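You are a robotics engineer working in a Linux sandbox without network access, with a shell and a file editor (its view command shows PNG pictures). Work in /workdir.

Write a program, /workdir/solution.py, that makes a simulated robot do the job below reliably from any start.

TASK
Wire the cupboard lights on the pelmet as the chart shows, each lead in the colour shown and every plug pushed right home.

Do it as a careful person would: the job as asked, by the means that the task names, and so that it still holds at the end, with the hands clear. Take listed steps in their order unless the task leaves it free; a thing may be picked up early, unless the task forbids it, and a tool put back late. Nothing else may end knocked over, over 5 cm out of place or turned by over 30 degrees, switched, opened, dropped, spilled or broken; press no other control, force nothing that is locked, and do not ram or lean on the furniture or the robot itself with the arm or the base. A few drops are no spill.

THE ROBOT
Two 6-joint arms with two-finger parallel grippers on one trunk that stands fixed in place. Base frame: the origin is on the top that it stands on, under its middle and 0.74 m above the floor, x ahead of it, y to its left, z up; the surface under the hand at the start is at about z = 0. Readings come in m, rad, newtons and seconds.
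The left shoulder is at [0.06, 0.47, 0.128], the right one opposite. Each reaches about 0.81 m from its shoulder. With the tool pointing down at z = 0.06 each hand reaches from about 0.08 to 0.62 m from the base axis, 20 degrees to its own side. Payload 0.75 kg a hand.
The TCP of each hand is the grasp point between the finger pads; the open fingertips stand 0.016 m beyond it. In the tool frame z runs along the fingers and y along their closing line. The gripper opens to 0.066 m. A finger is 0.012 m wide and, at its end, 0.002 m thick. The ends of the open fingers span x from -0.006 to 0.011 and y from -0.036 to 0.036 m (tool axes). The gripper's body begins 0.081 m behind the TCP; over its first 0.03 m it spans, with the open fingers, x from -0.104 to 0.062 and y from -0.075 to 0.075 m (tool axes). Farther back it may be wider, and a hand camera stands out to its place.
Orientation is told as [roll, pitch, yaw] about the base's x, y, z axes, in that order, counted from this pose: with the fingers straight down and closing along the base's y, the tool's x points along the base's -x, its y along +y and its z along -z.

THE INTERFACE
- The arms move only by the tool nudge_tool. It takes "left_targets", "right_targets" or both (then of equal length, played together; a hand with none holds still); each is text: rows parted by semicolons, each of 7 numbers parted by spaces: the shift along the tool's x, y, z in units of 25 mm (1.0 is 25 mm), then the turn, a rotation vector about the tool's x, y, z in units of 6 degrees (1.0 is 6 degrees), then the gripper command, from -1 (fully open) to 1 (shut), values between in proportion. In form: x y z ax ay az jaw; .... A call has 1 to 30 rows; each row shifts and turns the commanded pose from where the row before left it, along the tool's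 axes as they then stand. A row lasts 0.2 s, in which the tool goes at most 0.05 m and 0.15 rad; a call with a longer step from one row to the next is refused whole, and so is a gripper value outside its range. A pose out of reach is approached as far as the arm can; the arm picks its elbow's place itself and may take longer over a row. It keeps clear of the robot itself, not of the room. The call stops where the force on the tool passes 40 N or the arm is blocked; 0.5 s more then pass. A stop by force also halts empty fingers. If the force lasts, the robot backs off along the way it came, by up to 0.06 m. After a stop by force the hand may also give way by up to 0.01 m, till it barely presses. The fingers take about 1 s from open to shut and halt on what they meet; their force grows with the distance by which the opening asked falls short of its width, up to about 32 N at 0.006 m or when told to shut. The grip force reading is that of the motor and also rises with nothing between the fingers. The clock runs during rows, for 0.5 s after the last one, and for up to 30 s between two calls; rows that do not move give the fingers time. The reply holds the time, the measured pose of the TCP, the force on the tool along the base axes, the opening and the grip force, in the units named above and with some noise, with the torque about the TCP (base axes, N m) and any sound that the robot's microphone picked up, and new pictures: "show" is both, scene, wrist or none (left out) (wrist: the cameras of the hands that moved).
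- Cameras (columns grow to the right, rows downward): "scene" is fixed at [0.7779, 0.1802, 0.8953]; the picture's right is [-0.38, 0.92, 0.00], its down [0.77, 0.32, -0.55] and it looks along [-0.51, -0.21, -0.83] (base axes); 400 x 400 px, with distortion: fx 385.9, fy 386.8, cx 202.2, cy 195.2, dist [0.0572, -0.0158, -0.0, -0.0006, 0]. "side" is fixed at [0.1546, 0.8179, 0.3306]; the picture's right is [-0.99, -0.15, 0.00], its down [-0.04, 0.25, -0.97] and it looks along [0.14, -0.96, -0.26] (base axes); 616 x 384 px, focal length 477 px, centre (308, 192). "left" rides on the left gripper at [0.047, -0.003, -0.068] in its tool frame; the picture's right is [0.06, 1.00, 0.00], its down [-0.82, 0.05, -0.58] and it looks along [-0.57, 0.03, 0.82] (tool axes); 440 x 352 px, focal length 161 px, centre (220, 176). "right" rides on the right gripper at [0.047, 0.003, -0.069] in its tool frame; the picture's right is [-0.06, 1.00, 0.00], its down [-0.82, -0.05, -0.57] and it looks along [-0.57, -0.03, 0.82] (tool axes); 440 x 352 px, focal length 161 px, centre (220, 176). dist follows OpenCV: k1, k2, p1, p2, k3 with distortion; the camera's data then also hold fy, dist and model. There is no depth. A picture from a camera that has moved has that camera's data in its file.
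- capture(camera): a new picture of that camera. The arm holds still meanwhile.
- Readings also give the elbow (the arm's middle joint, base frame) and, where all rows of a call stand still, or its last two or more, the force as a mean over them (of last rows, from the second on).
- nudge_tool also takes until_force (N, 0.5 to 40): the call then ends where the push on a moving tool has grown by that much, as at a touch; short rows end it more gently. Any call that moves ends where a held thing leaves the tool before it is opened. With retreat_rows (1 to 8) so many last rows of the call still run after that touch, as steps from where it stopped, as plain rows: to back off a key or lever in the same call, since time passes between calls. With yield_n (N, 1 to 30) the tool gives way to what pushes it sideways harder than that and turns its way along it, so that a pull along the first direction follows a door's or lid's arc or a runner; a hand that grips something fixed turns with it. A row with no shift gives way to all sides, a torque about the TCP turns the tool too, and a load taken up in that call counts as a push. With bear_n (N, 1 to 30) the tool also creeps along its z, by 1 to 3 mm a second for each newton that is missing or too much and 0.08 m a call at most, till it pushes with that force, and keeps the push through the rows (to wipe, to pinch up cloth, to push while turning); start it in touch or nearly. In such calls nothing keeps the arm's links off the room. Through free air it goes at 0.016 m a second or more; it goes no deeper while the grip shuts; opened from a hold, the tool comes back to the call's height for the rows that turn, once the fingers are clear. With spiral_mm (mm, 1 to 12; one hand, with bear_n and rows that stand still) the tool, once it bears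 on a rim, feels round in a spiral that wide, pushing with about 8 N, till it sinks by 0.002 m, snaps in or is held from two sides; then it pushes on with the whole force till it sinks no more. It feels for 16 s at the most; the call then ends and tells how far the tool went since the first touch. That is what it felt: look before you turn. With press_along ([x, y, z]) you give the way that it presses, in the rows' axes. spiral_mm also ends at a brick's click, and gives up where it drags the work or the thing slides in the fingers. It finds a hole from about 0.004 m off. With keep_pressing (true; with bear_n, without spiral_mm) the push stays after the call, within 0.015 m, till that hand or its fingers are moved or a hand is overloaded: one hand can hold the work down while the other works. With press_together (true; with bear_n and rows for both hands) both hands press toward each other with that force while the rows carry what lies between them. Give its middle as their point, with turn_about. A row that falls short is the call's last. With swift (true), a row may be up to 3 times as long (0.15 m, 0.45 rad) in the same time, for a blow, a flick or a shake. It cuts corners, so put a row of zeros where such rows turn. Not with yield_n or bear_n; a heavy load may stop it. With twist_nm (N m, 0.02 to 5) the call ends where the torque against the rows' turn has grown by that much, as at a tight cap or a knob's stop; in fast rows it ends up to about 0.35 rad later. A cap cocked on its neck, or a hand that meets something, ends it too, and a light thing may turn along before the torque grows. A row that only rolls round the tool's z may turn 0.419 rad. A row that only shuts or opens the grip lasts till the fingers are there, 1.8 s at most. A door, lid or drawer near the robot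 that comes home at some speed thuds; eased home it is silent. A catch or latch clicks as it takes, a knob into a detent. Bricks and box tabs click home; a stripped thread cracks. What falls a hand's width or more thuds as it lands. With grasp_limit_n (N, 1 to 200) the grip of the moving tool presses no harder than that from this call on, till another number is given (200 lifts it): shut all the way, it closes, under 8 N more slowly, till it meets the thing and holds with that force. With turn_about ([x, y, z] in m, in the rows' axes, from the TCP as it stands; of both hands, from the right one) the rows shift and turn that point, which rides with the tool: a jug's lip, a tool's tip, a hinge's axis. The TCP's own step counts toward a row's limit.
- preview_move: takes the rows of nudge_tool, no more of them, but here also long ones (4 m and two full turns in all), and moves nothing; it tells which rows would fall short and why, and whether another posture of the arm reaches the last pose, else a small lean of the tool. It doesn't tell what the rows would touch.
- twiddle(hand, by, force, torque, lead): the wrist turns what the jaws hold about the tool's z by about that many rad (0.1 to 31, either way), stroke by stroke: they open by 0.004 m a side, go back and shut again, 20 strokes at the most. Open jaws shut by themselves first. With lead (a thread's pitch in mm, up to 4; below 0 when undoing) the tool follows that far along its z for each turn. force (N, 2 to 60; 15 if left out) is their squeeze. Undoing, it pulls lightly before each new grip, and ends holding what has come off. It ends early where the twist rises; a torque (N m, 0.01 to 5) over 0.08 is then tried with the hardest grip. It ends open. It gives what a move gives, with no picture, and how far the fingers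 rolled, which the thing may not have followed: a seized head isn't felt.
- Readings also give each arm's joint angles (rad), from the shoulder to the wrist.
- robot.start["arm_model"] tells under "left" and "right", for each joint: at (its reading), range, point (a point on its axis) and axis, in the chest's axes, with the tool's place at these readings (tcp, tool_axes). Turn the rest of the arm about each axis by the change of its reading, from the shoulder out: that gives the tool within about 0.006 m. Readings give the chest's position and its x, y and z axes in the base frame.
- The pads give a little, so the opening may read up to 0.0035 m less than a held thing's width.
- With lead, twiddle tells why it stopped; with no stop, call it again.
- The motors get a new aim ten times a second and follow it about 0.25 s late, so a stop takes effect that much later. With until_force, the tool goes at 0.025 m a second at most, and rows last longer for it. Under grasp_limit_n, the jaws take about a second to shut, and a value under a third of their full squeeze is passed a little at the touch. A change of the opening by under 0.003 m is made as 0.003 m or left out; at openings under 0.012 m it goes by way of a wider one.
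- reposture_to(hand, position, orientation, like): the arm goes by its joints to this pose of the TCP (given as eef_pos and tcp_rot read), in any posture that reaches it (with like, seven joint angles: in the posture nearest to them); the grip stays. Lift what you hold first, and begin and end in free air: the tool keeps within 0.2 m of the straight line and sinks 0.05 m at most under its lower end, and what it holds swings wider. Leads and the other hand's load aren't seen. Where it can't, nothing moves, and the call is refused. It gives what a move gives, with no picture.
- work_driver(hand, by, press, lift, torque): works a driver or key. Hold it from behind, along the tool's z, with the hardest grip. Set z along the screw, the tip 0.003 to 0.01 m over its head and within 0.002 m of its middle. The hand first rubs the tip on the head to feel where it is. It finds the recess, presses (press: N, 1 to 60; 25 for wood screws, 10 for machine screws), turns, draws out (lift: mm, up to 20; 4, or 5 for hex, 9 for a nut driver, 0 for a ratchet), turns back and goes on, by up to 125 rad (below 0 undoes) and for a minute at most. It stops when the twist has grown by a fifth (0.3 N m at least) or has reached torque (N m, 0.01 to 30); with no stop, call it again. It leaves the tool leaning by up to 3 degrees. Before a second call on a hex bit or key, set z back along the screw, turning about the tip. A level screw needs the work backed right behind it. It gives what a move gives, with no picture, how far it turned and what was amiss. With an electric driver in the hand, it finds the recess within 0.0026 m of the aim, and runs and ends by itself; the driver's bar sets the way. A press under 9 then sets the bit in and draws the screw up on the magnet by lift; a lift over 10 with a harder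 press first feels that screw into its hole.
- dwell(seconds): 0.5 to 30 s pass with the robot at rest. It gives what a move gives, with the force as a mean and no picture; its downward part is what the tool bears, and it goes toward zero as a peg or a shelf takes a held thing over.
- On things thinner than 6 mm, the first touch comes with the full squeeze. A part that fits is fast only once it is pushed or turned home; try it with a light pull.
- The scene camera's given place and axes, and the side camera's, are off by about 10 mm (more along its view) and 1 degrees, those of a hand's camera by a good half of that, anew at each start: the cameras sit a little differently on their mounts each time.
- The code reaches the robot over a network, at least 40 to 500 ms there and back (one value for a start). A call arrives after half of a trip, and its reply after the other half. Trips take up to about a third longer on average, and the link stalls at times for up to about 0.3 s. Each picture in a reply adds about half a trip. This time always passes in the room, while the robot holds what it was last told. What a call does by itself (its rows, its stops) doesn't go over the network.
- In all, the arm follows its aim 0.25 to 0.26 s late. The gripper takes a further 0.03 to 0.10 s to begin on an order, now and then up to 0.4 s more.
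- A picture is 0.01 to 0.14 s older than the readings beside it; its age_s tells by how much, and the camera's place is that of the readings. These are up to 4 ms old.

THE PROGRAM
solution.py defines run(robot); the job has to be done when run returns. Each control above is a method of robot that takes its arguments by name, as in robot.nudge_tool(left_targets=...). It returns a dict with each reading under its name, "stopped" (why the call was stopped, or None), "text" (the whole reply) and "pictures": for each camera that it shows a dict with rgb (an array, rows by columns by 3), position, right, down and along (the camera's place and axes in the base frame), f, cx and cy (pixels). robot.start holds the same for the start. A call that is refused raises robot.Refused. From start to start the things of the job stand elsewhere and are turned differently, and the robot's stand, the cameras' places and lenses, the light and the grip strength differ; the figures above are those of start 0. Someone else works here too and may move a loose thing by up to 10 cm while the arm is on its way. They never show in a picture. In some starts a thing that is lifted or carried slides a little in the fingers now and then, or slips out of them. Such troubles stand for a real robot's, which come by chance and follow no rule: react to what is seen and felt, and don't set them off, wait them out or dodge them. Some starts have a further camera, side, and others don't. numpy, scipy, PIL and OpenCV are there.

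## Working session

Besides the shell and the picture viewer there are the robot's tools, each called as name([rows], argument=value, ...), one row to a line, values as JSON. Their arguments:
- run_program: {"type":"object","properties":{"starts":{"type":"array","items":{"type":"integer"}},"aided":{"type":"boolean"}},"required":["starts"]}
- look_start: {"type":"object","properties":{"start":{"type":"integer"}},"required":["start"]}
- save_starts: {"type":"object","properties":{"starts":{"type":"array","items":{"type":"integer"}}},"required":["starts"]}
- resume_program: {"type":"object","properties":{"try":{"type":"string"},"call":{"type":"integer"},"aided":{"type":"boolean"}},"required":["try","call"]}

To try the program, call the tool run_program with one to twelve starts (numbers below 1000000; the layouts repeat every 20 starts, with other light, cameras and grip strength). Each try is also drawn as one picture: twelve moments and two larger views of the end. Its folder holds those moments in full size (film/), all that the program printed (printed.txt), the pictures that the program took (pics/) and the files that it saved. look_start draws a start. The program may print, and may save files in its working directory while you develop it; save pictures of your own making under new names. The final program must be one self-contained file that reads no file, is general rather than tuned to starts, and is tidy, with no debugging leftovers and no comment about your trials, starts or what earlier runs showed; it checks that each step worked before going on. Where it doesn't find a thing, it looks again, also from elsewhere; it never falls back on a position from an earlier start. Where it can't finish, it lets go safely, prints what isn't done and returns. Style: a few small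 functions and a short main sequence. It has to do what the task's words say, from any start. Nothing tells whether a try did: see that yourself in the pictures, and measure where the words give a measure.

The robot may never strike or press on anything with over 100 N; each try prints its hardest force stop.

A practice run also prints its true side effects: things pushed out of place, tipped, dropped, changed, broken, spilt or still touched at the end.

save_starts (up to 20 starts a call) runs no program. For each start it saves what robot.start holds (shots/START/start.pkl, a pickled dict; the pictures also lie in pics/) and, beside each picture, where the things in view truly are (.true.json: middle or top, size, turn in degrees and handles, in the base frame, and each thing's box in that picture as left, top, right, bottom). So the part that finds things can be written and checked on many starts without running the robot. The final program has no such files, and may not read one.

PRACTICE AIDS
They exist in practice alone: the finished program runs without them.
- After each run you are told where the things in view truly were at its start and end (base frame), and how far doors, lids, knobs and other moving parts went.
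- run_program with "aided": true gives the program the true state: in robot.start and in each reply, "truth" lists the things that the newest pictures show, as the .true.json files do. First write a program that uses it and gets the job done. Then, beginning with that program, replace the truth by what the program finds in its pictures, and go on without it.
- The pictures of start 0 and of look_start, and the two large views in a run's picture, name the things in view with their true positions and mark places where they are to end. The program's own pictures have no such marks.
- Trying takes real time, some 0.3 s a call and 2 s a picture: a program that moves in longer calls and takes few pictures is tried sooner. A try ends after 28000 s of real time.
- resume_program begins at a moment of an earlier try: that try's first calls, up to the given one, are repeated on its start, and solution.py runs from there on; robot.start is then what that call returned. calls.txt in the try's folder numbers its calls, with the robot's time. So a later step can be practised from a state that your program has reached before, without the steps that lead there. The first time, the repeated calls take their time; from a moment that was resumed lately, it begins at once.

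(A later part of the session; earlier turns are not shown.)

run_program(starts=[400,401,403,405,407,408,409,412,413,415,418,419])

```text
start 400: the program ran to its end; ended at 1443 s after 698 calls; force stops 11, the hardest at 40 N; side effects: none; picture: runs/039_start400/film.png
truly, at the start (base frame, m): red lead middle [0.195, 0.293, 0.003]; red plug middle [0.311, 0.334, 0.007], turned -80.0 degrees; red plug middle [0.309, 0.275, 0.007], turned -82.0 degrees; blue lead middle [0.262, 0.228, 0.003]; blue plug middle [0.384, 0.231, 0.007], turned -101.0 degrees; blue plug middle [0.371, 0.177, 0.007], turned -101.0 degrees; red lead middle [0.264, 0.062, 0.003]; red plug middle [0.365, 0.125, 0.007], turned -71.0 degrees; red plug middle [0.383, 0.072, 0.007], turned -71.0 degrees; white lead middle [0.234, -0.048, 0.003]; white plug middle [0.349, -0.009, 0.007], turned -85.0 degrees; white plug middle [0.354, -0.065, 0.007], turned -85.0 degrees; white lead middle [0.277, -0.177, 0.004]; white plug middle [0.394, -0.156, 0.007], turned -92.0 degrees; white plug middle [0.394, -0.211, 0.007], turned -98.0 degrees; blue lead middle [0.243, -0.233, 0.003]
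truly, at the end (base frame, m): red lead middle [0.338, 0.24, 0.016]; red plug middle [0.452, 0.264, 0.034], turned -90.0 degrees; red plug middle [0.452, 0.198, 0.034], turned -90.0 degrees; blue lead middle [0.338, 0.069, 0.016]; blue plug middle [0.454, 0.096, 0.034], turned -90.0 degrees; blue plug middle [0.454, 0.033, 0.034], turned -90.0 degrees; red lead middle [0.348, 0.052, 0.016]; red plug middle [0.452, 0.162, 0.034], turned -90.0 degrees; red plug middle [0.452, -0.054, 0.034], turned -90.0 degrees; white lead middle [0.338, -0.049, 0.015]; white plug middle [0.454, -0.003, 0.034], turned -90.0 degrees; white plug middle [0.454, -0.09, 0.034], turned -90.0 degrees; white lead middle [0.338, -0.166, 0.016]; white plug middle [0.454, -0.126, 0.034], turned -90.0 degrees; white plug middle [0.454, -0.213, 0.034], turned -90.0 degrees; blue lead middle [0.338, -0.274, 0.015]
Setback: the plug doesn't go in

start 401: the program ran to its end; ended at 1305 s after 659 calls; force stops 9, the hardest at 42 N; side effects: none; picture: runs/039_start401/film.png
truly, at the start (base frame, m): red lead middle [0.181, 0.303, 0.003]; red plug middle [0.273, 0.379, 0.007], turned -64.0 degrees; red plug middle [0.297, 0.329, 0.007], turned -64.0 degrees; blue lead middle [0.096, 0.204, 0.004]; blue plug middle [0.206, 0.254, 0.007], turned -79.0 degrees; blue plug middle [0.217, 0.198, 0.007], turned -79.0 degrees; red lead middle [0.167, 0.165, 0.003]; red plug middle [0.284, 0.141, 0.007], turned -115.0 degrees; red plug middle [0.26, 0.09, 0.007], turned -115.0 degrees; white lead middle [0.161, -0.035, 0.003]; white plug middle [0.274, 0.009, 0.007], turned -82.0 degrees; white plug middle [0.282, -0.046, 0.007], turned -82.0 degrees; white lead middle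 [0.176, -0.159, 0.003]; white plug middle [0.288, -0.109, 0.007], turned -79.0 degrees; white plug middle [0.297, -0.165, 0.007], turned -80.0 degrees; blue lead middle [0.103, -0.23, 0.003]
truly, at the end (base frame, m): red lead middle [0.237, 0.275, 0.016]; red plug middle [0.352, 0.314, 0.034], turned -90.0 degrees; red plug middle [0.352, 0.248, 0.034], turned -90.0 degrees; blue lead middle [0.241, 0.094, 0.018]; blue plug middle [0.354, 0.146, 0.034], turned -90.0 degrees; blue plug middle [0.354, 0.083, 0.034], turned -90.0 degrees; red lead middle [0.248, 0.104, 0.017]; red plug middle [0.352, 0.212, 0.034], turned -90.0 degrees; red plug middle [0.352, -0.004, 0.034], turned -90.0 degrees; white lead middle [0.238, 0.006, 0.015]; white plug middle [0.354, 0.047, 0.034], turned -90.0 degrees; white plug middle [0.354, -0.04, 0.034], turned -90.0 degrees; white lead middle [0.238, -0.116, 0.016]; white plug middle [0.354, -0.076, 0.034], turned -90.0 degrees; white plug middle [0.354, -0.163, 0.034], turned -90.0 degrees; blue lead middle [0.238, -0.225, 0.015]

start 403: the program ran to its end; ended at 1258 s after 618 calls; force stops 11, the hardest at 40 N; side effects: none; picture: runs/039_start403/film.png
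truly, at the start (base frame, m): red lead middle [0.21, 0.327, 0.003]; red plug middle [0.319, 0.376, 0.007], turned -79.0 degrees; red plug middle [0.329, 0.321, 0.007], turned -79.0 degrees; blue lead middle [0.299, 0.236, 0.003]; blue plug middle [0.408, 0.29, 0.007], turned -77.0 degrees; blue plug middle [0.421, 0.236, 0.007], turned -77.0 degrees; red lead middle [0.308, 0.093, 0.003]; red plug middle [0.424, 0.12, 0.007], turned -90.0 degrees; red plug middle [0.424, 0.064, 0.007], turned -90.0 degrees; white lead middle [0.237, -0.002, 0.003]; white plug middle [0.349, 0.044, 0.007], turned -81.0 degrees; white plug middle [0.358, -0.011, 0.007], turned -81.0 degrees; white lead middle [0.256, -0.128, 0.003]; white plug middle [0.374, -0.101, 0.007], turned -91.0 degrees; white plug middle [0.374, -0.157, 0.007], turned -91.0 degrees; blue lead middle [0.255, -0.274, 0.003]
truly, at the end (base frame, m): red lead middle [0.338, 0.275, 0.016]; red plug middle [0.452, 0.314, 0.034], turned -90.0 degrees; red plug middle [0.452, 0.248, 0.034], turned -90.0 degrees; blue lead middle [0.337, 0.108, 0.017]; blue plug middle [0.454, 0.146, 0.034], turned -90.0 degrees; blue plug middle [0.454, 0.083, 0.034], turned -90.0 degrees; red lead middle [0.348, 0.102, 0.017]; red plug middle [0.452, 0.212, 0.034], turned -90.0 degrees; red plug middle [0.452, -0.004, 0.034], turned -90.0 degrees; white lead middle [0.338, -0.001, 0.015]; white plug middle [0.454, 0.047, 0.034], turned -90.0 degrees; white plug middle [0.454, -0.04, 0.034], turned -90.0 degrees; white lead middle [0.338, -0.116, 0.016]; white plug middle [0.454, -0.076, 0.034], turned -90.0 degrees; white plug middle [0.454, -0.163, 0.034], turned -90.0 degrees; blue lead middle [0.338, -0.225, 0.015]
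Setback: the plug lies too near the pelmet

start 405: the program ran to its end; ended at 1189 s after 577 calls; force stops 11, the hardest at 43 N; side effects: none; picture: runs/039_start405/film.png
truly, at the start (base frame, m): red lead middle [0.129, 0.319, 0.003]; red plug middle [0.241, 0.361, 0.007], turned -83.0 degrees; red plug middle [0.248, 0.306, 0.007], turned -83.0 degrees; blue lead middle [0.13, 0.233, 0.003]; blue plug middle [0.25, 0.255, 0.007], turned -93.0 degrees; blue plug middle [0.247, 0.199, 0.007], turned -93.0 degrees; red lead middle [0.121, 0.136, 0.003]; red plug middle [0.241, 0.136, 0.007], turned -103.0 degrees; red plug middle [0.228, 0.082, 0.007], turned -103.0 degrees; white lead middle [0.19, 0.009, 0.003]; white plug middle [0.31, 0.029, 0.007], turned -94.0 degrees; white plug middle [0.306, -0.027, 0.007], turned -94.0 degrees; white lead middle [0.172, -0.079, 0.003]; white plug middle [0.292, -0.068, 0.007], turned -98.0 degrees; white plug middle [0.284, -0.123, 0.007], turned -98.0 degrees; blue lead middle [0.052, -0.162, 0.003]
truly, at the end (base frame, m): red lead middle [0.237, 0.275, 0.016]; red plug middle [0.352, 0.314, 0.034], turned -90.0 degrees; red plug middle [0.352, 0.248, 0.034], turned -90.0 degrees; blue lead middle [0.238, 0.108, 0.017]; blue plug middle [0.354, 0.146, 0.034], turned -90.0 degrees; blue plug middle [0.354, 0.083, 0.034], turned -90.0 degrees; red lead middle [0.248, 0.102, 0.016]; red plug middle [0.352, 0.212, 0.034], turned -90.0 degrees; red plug middle [0.352, -0.004, 0.034], turned -90.0 degrees; white lead middle [0.238, 0.008, 0.015]; white plug middle [0.354, 0.047, 0.034], turned -90.0 degrees; white plug middle [0.354, -0.04, 0.034], turned -90.0 degrees; white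 lead middle [0.238, -0.123, 0.016]; white plug middle [0.354, -0.076, 0.034], turned -90.0 degrees; white plug middle [0.354, -0.163, 0.034], turned -90.0 degrees; blue lead middle [0.238, -0.226, 0.015]

start 407: the program ran to its end; ended at 1074 s after 589 calls; force stops 8, the hardest at 40 N; side effects: none; picture: runs/039_start407/film.png
truly, at the start (base frame, m): red lead middle [0.247, 0.308, 0.003]; red plug middle [0.342, 0.38, 0.007], turned -66.0 degrees; red plug middle [0.364, 0.329, 0.007], turned -66.0 degrees; blue lead middle [0.263, 0.155, 0.003]; blue plug middle [0.356, 0.231, 0.007], turned -66.0 degrees; blue plug middle [0.383, 0.182, 0.007], turned -64.0 degrees; red lead middle [0.224, 0.104, 0.004]; red plug middle [0.343, 0.115, 0.007], turned -98.0 degrees; red plug middle [0.335, 0.059, 0.007], turned -98.0 degrees; white lead middle [0.299, -0.044, 0.003]; white plug middle [0.408, 0.008, 0.007], turned -78.0 degrees; white plug middle [0.42, -0.046, 0.007], turned -78.0 degrees; white lead middle [0.298, -0.161, 0.003]; white plug middle [0.401, -0.097, 0.007], turned -71.0 degrees; white plug middle [0.418, -0.15, 0.007], turned -73.0 degrees; blue lead middle [0.285, -0.223, 0.003]
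truly, at the end (base frame, m): red lead middle [0.337, 0.275, 0.016]; red plug middle [0.451, 0.314, 0.033], turned -90.0 degrees; red plug middle [0.452, 0.248, 0.034], turned -90.0 degrees; blue lead middle [0.338, 0.108, 0.016]; blue plug middle [0.454, 0.146, 0.034], turned -90.0 degrees; blue plug middle [0.454, 0.083, 0.034], turned -90.0 degrees; red lead middle [0.348, 0.103, 0.016]; red plug middle [0.452, 0.212, 0.034], turned -90.0 degrees; red plug middle [0.451, -0.004, 0.034], turned -90.0 degrees; white lead middle [0.338, 0.008, 0.015]; white plug middle [0.454, 0.047, 0.034], turned -90.0 degrees; white plug middle [0.454, -0.04, 0.034], turned -90.0 degrees; white lead middle [0.34, -0.136, 0.016]; white plug middle [0.454, -0.076, 0.034], turned -90.0 degrees; white plug middle [0.454, -0.163, 0.034], turned -90.0 degrees; blue lead middle [0.338, -0.224, 0.015]

start 408: the program ran to its end; ended at 1336 s after 630 calls; force stops 11, the hardest at 44 N; side effects: none; picture: runs/039_start408/film.png
truly, at the start (base frame, m): red lead middle [0.193, 0.296, 0.003]; red plug middle [0.311, 0.313, 0.007], turned -96.0 degrees; red plug middle [0.306, 0.257, 0.007], turned -96.0 degrees; blue lead middle [0.162, 0.095, 0.003]; blue plug middle [0.278, 0.121, 0.007], turned -90.0 degrees; blue plug middle [0.282, 0.063, 0.007], turned -90.0 degrees; red lead middle [0.238, 0.043, 0.003]; red plug middle [0.343, 0.087, 0.007], turned -88.0 degrees; red plug middle [0.362, 0.032, 0.007], turned -81.0 degrees; white lead middle [0.233, -0.058, 0.003]; white plug middle [0.359, -0.048, 0.007], turned -93.0 degrees; white plug middle [0.339, -0.101, 0.007], turned -97.0 degrees; white lead middle [0.237, -0.145, 0.003]; white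 plug middle [0.353, -0.151, 0.007], turned -107.0 degrees; white plug middle [0.346, -0.207, 0.007], turned -110.0 degrees; blue lead middle [0.205, -0.267, 0.003]
truly, at the end (base frame, m): red lead middle [0.287, 0.228, 0.017]; red plug middle [0.402, 0.264, 0.034], turned -90.0 degrees; red plug middle [0.402, 0.198, 0.034], turned -90.0 degrees; blue lead middle [0.288, 0.073, 0.015]; blue plug middle [0.404, 0.096, 0.034], turned -90.0 degrees; blue plug middle [0.404, 0.033, 0.034], turned -89.0 degrees; red lead middle [0.298, 0.055, 0.017]; red plug middle [0.402, 0.162, 0.034], turned -90.0 degrees; red plug middle [0.402, -0.054, 0.034], turned -90.0 degrees; white lead middle [0.288, -0.043, 0.015]; white plug middle [0.404, -0.003, 0.034], turned -90.0 degrees; white plug middle [0.404, -0.09, 0.034], turned -90.0 degrees; white lead middle [0.288, -0.165, 0.016]; white plug middle [0.404, -0.126, 0.034], turned -90.0 degrees; white plug middle [0.404, -0.213, 0.034], turned -90.0 degrees; blue lead middle [0.289, -0.269, 0.015]

start 409: the program ran to its end; ended at 1155 s after 596 calls; force stops 10, the hardest at 40 N; side effects: none; picture: runs/039_start409/film.png
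truly, at the start (base frame, m): red lead middle [0.272, 0.421, 0.003]; red plug middle [0.39, 0.403, 0.007], turned -112.0 degrees; red plug middle [0.368, 0.351, 0.007], turned -112.0 degrees; blue lead middle [0.221, 0.185, 0.003]; blue plug middle [0.314, 0.262, 0.007], turned -62.0 degrees; blue plug middle [0.34, 0.212, 0.007], turned -62.0 degrees; red lead middle [0.216, 0.073, 0.003]; red plug middle [0.335, 0.059, 0.007], turned -112.0 degrees; red plug middle [0.314, 0.006, 0.007], turned -111.0 degrees; white lead middle [0.281, -0.01, 0.003]; white plug middle [0.401, 0.009, 0.007], turned -95.0 degrees; white plug middle [0.397, -0.047, 0.007], turned -95.0 degrees; white lead middle [0.246, -0.136, 0.003]; white plug middle [0.358, -0.091, 0.007], turned -82.0 degrees; white plug middle [0.367, -0.146, 0.007], turned -85.0 degrees; blue lead middle [0.294, -0.164, 0.003]
truly, at the end (base frame, m): red lead middle [0.338, 0.275, 0.016]; red plug middle [0.452, 0.314, 0.034], turned -90.0 degrees; red plug middle [0.452, 0.248, 0.034], turned -90.0 degrees; blue lead middle [0.338, 0.117, 0.014]; blue plug middle [0.454, 0.146, 0.034], turned -90.0 degrees; blue plug middle [0.454, 0.083, 0.034], turned -90.0 degrees; red lead middle [0.347, 0.104, 0.018]; red plug middle [0.452, 0.212, 0.034], turned -90.0 degrees; red plug middle [0.452, -0.004, 0.034], turned -89.0 degrees; white lead middle [0.338, -0.002, 0.015]; white plug middle [0.454, 0.047, 0.034], turned -90.0 degrees; white plug middle [0.454, -0.04, 0.034], turned -90.0 degrees; white lead middle [0.34, -0.135, 0.017]; white plug middle [0.454, -0.076, 0.034], turned -90.0 degrees; white plug middle [0.454, -0.163, 0.034], turned -90.0 degrees; blue lead middle [0.338, -0.22, 0.015]

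start 412: the program ran to its end; ended at 1171 s after 628 calls; force stops 15, the hardest at 48 N; side effects: none; picture: runs/039_start412/film.png
truly, at the start (base frame, m): red lead middle [0.11, 0.301, 0.004]; red plug middle [0.197, 0.369, 0.007], turned -76.0 degrees; red plug middle [0.241, 0.308, 0.007], turned -72.0 degrees; blue lead middle [0.162, 0.251, 0.003]; blue plug middle [0.29, 0.241, 0.007], turned -110.0 degrees; blue plug middle [0.254, 0.175, 0.007], turned -107.0 degrees; red lead middle [0.24, 0.185, 0.003]; red plug middle [0.358, 0.184, 0.007], turned -106.0 degrees; red plug middle [0.346, 0.129, 0.007], turned -104.0 degrees; white lead middle [0.232, 0.038, 0.003]; white plug middle [0.353, 0.031, 0.007], turned -106.0 degrees; white plug middle [0.338, -0.022, 0.007], turned -106.0 degrees; white lead middle [0.214, -0.103, 0.003]; white plug middle [0.333, -0.081, 0.007], turned -93.0 degrees; white plug middle [0.331, -0.137, 0.007], turned -93.0 degrees; blue lead middle [0.213, -0.229, 0.003]
truly, at the end (base frame, m): red lead middle [0.293, 0.273, 0.017]; red plug middle [0.402, 0.314, 0.034], turned -90.0 degrees; red plug middle [0.402, 0.248, 0.034], turned -90.0 degrees; blue lead middle [0.288, 0.105, 0.015]; blue plug middle [0.404, 0.146, 0.034], turned -90.0 degrees; blue plug middle [0.404, 0.083, 0.034], turned -90.0 degrees; red lead middle [0.298, 0.104, 0.017]; red plug middle [0.402, 0.212, 0.034], turned -90.0 degrees; red plug middle [0.402, -0.004, 0.034], turned -90.0 degrees; white lead middle [0.288, 0.007, 0.016]; white plug middle [0.404, 0.047, 0.034], turned -90.0 degrees; white plug middle [0.404, -0.04, 0.034], turned -90.0 degrees; white lead middle [0.288, -0.124, 0.016]; white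 plug middle [0.404, -0.076, 0.034], turned -90.0 degrees; white plug middle [0.404, -0.163, 0.034], turned -90.0 degrees; blue lead middle [0.288, -0.227, 0.015]
Setback: the hand would meet the robot's body

start 413: the program ran to its end; ended at 1105 s after 583 calls; force stops 7, the hardest at 40 N; side effects: none; picture: runs/039_start413/film.png
truly, at the start (base frame, m): red lead middle [0.26, 0.395, 0.003]; red plug middle [0.373, 0.355, 0.007], turned -123.0 degrees; red plug middle [0.343, 0.309, 0.007], turned -122.0 degrees; blue lead middle [0.299, 0.265, 0.003]; blue plug middle [0.417, 0.296, 0.007], turned -86.0 degrees; blue plug middle [0.417, 0.239, 0.007], turned -89.0 degrees; red lead middle [0.305, 0.137, 0.003]; red plug middle [0.418, 0.173, 0.007], turned -86.0 degrees; red plug middle [0.422, 0.118, 0.007], turned -86.0 degrees; white lead middle [0.281, 0.019, 0.003]; white plug middle [0.402, 0.016, 0.007], turned -105.0 degrees; white plug middle [0.388, -0.038, 0.007], turned -105.0 degrees; white lead middle [0.222, -0.075, 0.003]; white plug middle [0.343, -0.082, 0.007], turned -107.0 degrees; white plug middle [0.326, -0.136, 0.007], turned -107.0 degrees; blue lead middle [0.21, -0.223, 0.003]
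truly, at the end (base frame, m): red lead middle [0.337, 0.275, 0.015]; red plug middle [0.452, 0.314, 0.033], turned -90.0 degrees; red plug middle [0.451, 0.248, 0.033], turned -90.0 degrees; blue lead middle [0.338, 0.108, 0.017]; blue plug middle [0.454, 0.146, 0.034], turned -90.0 degrees; blue plug middle [0.454, 0.083, 0.034], turned -90.0 degrees; red lead middle [0.348, 0.102, 0.016]; red plug middle [0.452, 0.212, 0.034], turned -90.0 degrees; red plug middle [0.452, -0.004, 0.034], turned -90.0 degrees; white lead middle [0.338, 0.007, 0.016]; white plug middle [0.454, 0.047, 0.034], turned -90.0 degrees; white plug middle [0.454, -0.04, 0.034], turned -90.0 degrees; white lead middle [0.338, -0.117, 0.016]; white plug middle [0.454, -0.076, 0.034], turned -90.0 degrees; white plug middle [0.454, -0.163, 0.034], turned -90.0 degrees; blue lead middle [0.338, -0.226, 0.015]

start 415: the program ran to its end; ended at 1312 s after 594 calls; force stops 8, the hardest at 40 N; side effects: none; picture: runs/039_start415/film.png
truly, at the start (base frame, m): red lead middle [0.274, 0.332, 0.003]; red plug middle [0.366, 0.409, 0.007], turned -64.0 degrees; red plug middle [0.391, 0.358, 0.007], turned -64.0 degrees; blue lead middle [0.255, 0.173, 0.003]; blue plug middle [0.361, 0.239, 0.007], turned -68.0 degrees; blue plug middle [0.372, 0.187, 0.007], turned -70.0 degrees; red lead middle [0.201, 0.013, 0.004]; red plug middle [0.311, 0.064, 0.007], turned -76.0 degrees; red plug middle [0.319, 0.009, 0.007], turned -81.0 degrees; white lead middle [0.281, 0.089, 0.004]; white plug middle [0.398, 0.099, 0.007], turned -101.0 degrees; white plug middle [0.398, 0.042, 0.007], turned -99.0 degrees; white lead middle [0.288, -0.035, 0.003]; white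 plug middle [0.406, -0.06, 0.007], turned -116.0 degrees; white plug middle [0.383, -0.111, 0.007], turned -115.0 degrees; blue lead middle [0.254, -0.236, 0.003]
truly, at the end (base frame, m): red lead middle [0.337, 0.276, 0.016]; red plug middle [0.452, 0.314, 0.034], turned -90.0 degrees; red plug middle [0.452, 0.248, 0.034], turned -90.0 degrees; blue lead middle [0.338, 0.123, 0.015]; blue plug middle [0.454, 0.146, 0.034], turned -90.0 degrees; blue plug middle [0.454, 0.083, 0.034], turned -90.0 degrees; red lead middle [0.35, 0.09, 0.017]; red plug middle [0.452, 0.212, 0.034], turned -90.0 degrees; red plug middle [0.452, -0.004, 0.034], turned -91.0 degrees; white lead middle [0.347, 0.039, 0.019]; white plug middle [0.454, 0.047, 0.034], turned -90.0 degrees; white plug middle [0.454, -0.04, 0.034], turned -90.0 degrees; white lead middle [0.338, -0.122, 0.016]; white plug middle [0.454, -0.076, 0.034], turned -90.0 degrees; white plug middle [0.454, -0.163, 0.034], turned -90.0 degrees; blue lead middle [0.338, -0.237, 0.015]

start 418: the program ran to its end; ended at 1146 s after 598 calls; force stops 12, the hardest at 40 N; side effects: none; picture: runs/039_start418/film.png
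truly, at the start (base frame, m): red lead middle [0.295, 0.402, 0.003]; red plug middle [0.407, 0.362, 0.007], turned -123.0 degrees; red plug middle [0.377, 0.315, 0.007], turned -123.0 degrees; blue lead middle [0.21, 0.178, 0.003]; blue plug middle [0.313, 0.242, 0.007], turned -71.0 degrees; blue plug middle [0.331, 0.189, 0.007], turned -71.0 degrees; red lead middle [0.3, 0.161, 0.003]; red plug middle [0.407, 0.201, 0.007], turned -79.0 degrees; red plug middle [0.418, 0.146, 0.007], turned -79.0 degrees; white lead middle [0.264, -0.01, 0.003]; white plug middle [0.363, 0.058, 0.007], turned -68.0 degrees; white plug middle [0.384, 0.006, 0.007], turned -68.0 degrees; white lead middle [0.21, -0.06, 0.003]; white plug middle [0.331, -0.068, 0.007], turned -106.0 degrees; white plug middle [0.315, -0.122, 0.007], turned -107.0 degrees; blue lead middle [0.258, -0.232, 0.003]
truly, at the end (base frame, m): red lead middle [0.337, 0.275, 0.015]; red plug middle [0.451, 0.314, 0.033], turned -90.0 degrees; red plug middle [0.451, 0.248, 0.034], turned -90.0 degrees; blue lead middle [0.345, 0.097, 0.016]; blue plug middle [0.454, 0.146, 0.034], turned -90.0 degrees; blue plug middle [0.454, 0.083, 0.034], turned -90.0 degrees; red lead middle [0.349, 0.1, 0.017]; red plug middle [0.452, 0.212, 0.034], turned -90.0 degrees; red plug middle [0.452, -0.004, 0.034], turned -90.0 degrees; white lead middle [0.341, -0.016, 0.015]; white plug middle [0.454, 0.047, 0.034], turned -90.0 degrees; white plug middle [0.454, -0.04, 0.034], turned -90.0 degrees; white lead middle [0.338, -0.112, 0.016]; white plug middle [0.454, -0.076, 0.034], turned -90.0 degrees; white plug middle [0.454, -0.163, 0.034], turned -90.0 degrees; blue lead middle [0.338, -0.231, 0.015]

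start 419: the program ran to its end; ended at 1510 s after 781 calls; force stops 15, the hardest at 51 N; side effects: none; picture: runs/039_start419/film.png
truly, at the start (base frame, m): red lead middle [0.114, 0.221, 0.004]; red plug middle [0.214, 0.287, 0.007], turned -70.0 degrees; red plug middle [0.232, 0.234, 0.007], turned -70.0 degrees; blue lead middle [0.194, 0.21, 0.003]; blue plug middle [0.304, 0.262, 0.007], turned -78.0 degrees; blue plug middle [0.316, 0.207, 0.007], turned -78.0 degrees; red lead middle [0.167, 0.122, 0.003]; red plug middle [0.287, 0.155, 0.007], turned -83.0 degrees; red plug middle [0.278, 0.099, 0.007], turned -84.0 degrees; white lead middle [0.158, 0.047, 0.003]; white plug middle [0.273, 0.036, 0.007], turned -111.0 degrees; white plug middle [0.266, -0.017, 0.007], turned -111.0 degrees; white lead middle [0.117, -0.126, 0.003]; white plug middle [0.23, -0.081, 0.007], turned -81.0 degrees; white plug middle [0.238, -0.136, 0.007], turned -81.0 degrees; blue lead middle [0.099, -0.241, 0.004]
truly, at the end (base frame, m): red lead middle [0.239, 0.28, 0.016]; red plug middle [0.351, 0.314, 0.034], turned -90.0 degrees; red plug middle [0.352, 0.248, 0.034], turned -90.0 degrees; blue lead middle [0.238, 0.12, 0.015]; blue plug middle [0.354, 0.146, 0.034], turned -90.0 degrees; blue plug middle [0.354, 0.083, 0.034], turned -90.0 degrees; red lead middle [0.248, 0.103, 0.015]; red plug middle [0.351, 0.212, 0.034], turned -90.0 degrees; red plug middle [0.352, -0.004, 0.034], turned -90.0 degrees; white lead middle [0.238, 0.007, 0.016]; white plug middle [0.354, 0.047, 0.034], turned -90.0 degrees; white plug middle [0.354, -0.04, 0.034], turned -90.0 degrees; white lead middle [0.238, -0.123, 0.016]; white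 plug middle [0.354, -0.076, 0.034], turned -90.0 degrees; white plug middle [0.354, -0.163, 0.034], turned -90.0 degrees; blue lead middle [0.237, -0.232, 0.015]
Setback: the hand would meet the robot's body
Setback: the cable can't be reached
Setback: the hand would meet the robot's body
Setback: the cable can't be reached
Setback: the hand would meet the robot's body
Setback: the cable can't be reached
Setback: the hand would meet the robot's body
```

```bash
cd /workdir && ls runs/039_start400/pics | tail -26 | grep png | tr '\n' ' '; cat > endv.py <<'E'
import sys,glob,cv2,numpy as np
ims=[]
for d in sorted(glob.glob('runs/'+sys.argv[1]+'_*')):
    R=sorted(glob.glob(d+'/pics/*right.png'))
    row=[]
    for k,(a,b,c,e) in ((-6,(20,150,0,440)),(-10,(60,190,0,440))):
        row.append(cv2.imread(R[k]))
    im=row[0][10:170][::-1,::-1].copy()
    im=cv2.resize(im,None,fx=1.3,fy=1.3,interpolation=cv2.INTER_CUBIC)
    cv2.putText(im,d[-3:],(3,20),0,0.6,(0,255,255),2); ims.append(im)
while len(ims)%3: ims.append(0*ims[0])
cv2.imwrite('v/a.png',np.vstack([np.hstack(ims[i:i+3]) for i in range(0,len(ims),3)]))
E
python endv.py 039
```

```text
728_left.png 731_left.png 733_left.png 735_left.png 737_left.png 739_left.png 741_left.png 745_right.png 747_right.png 749_right.png 751_right.png 753_right.png 756_right.png 
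```

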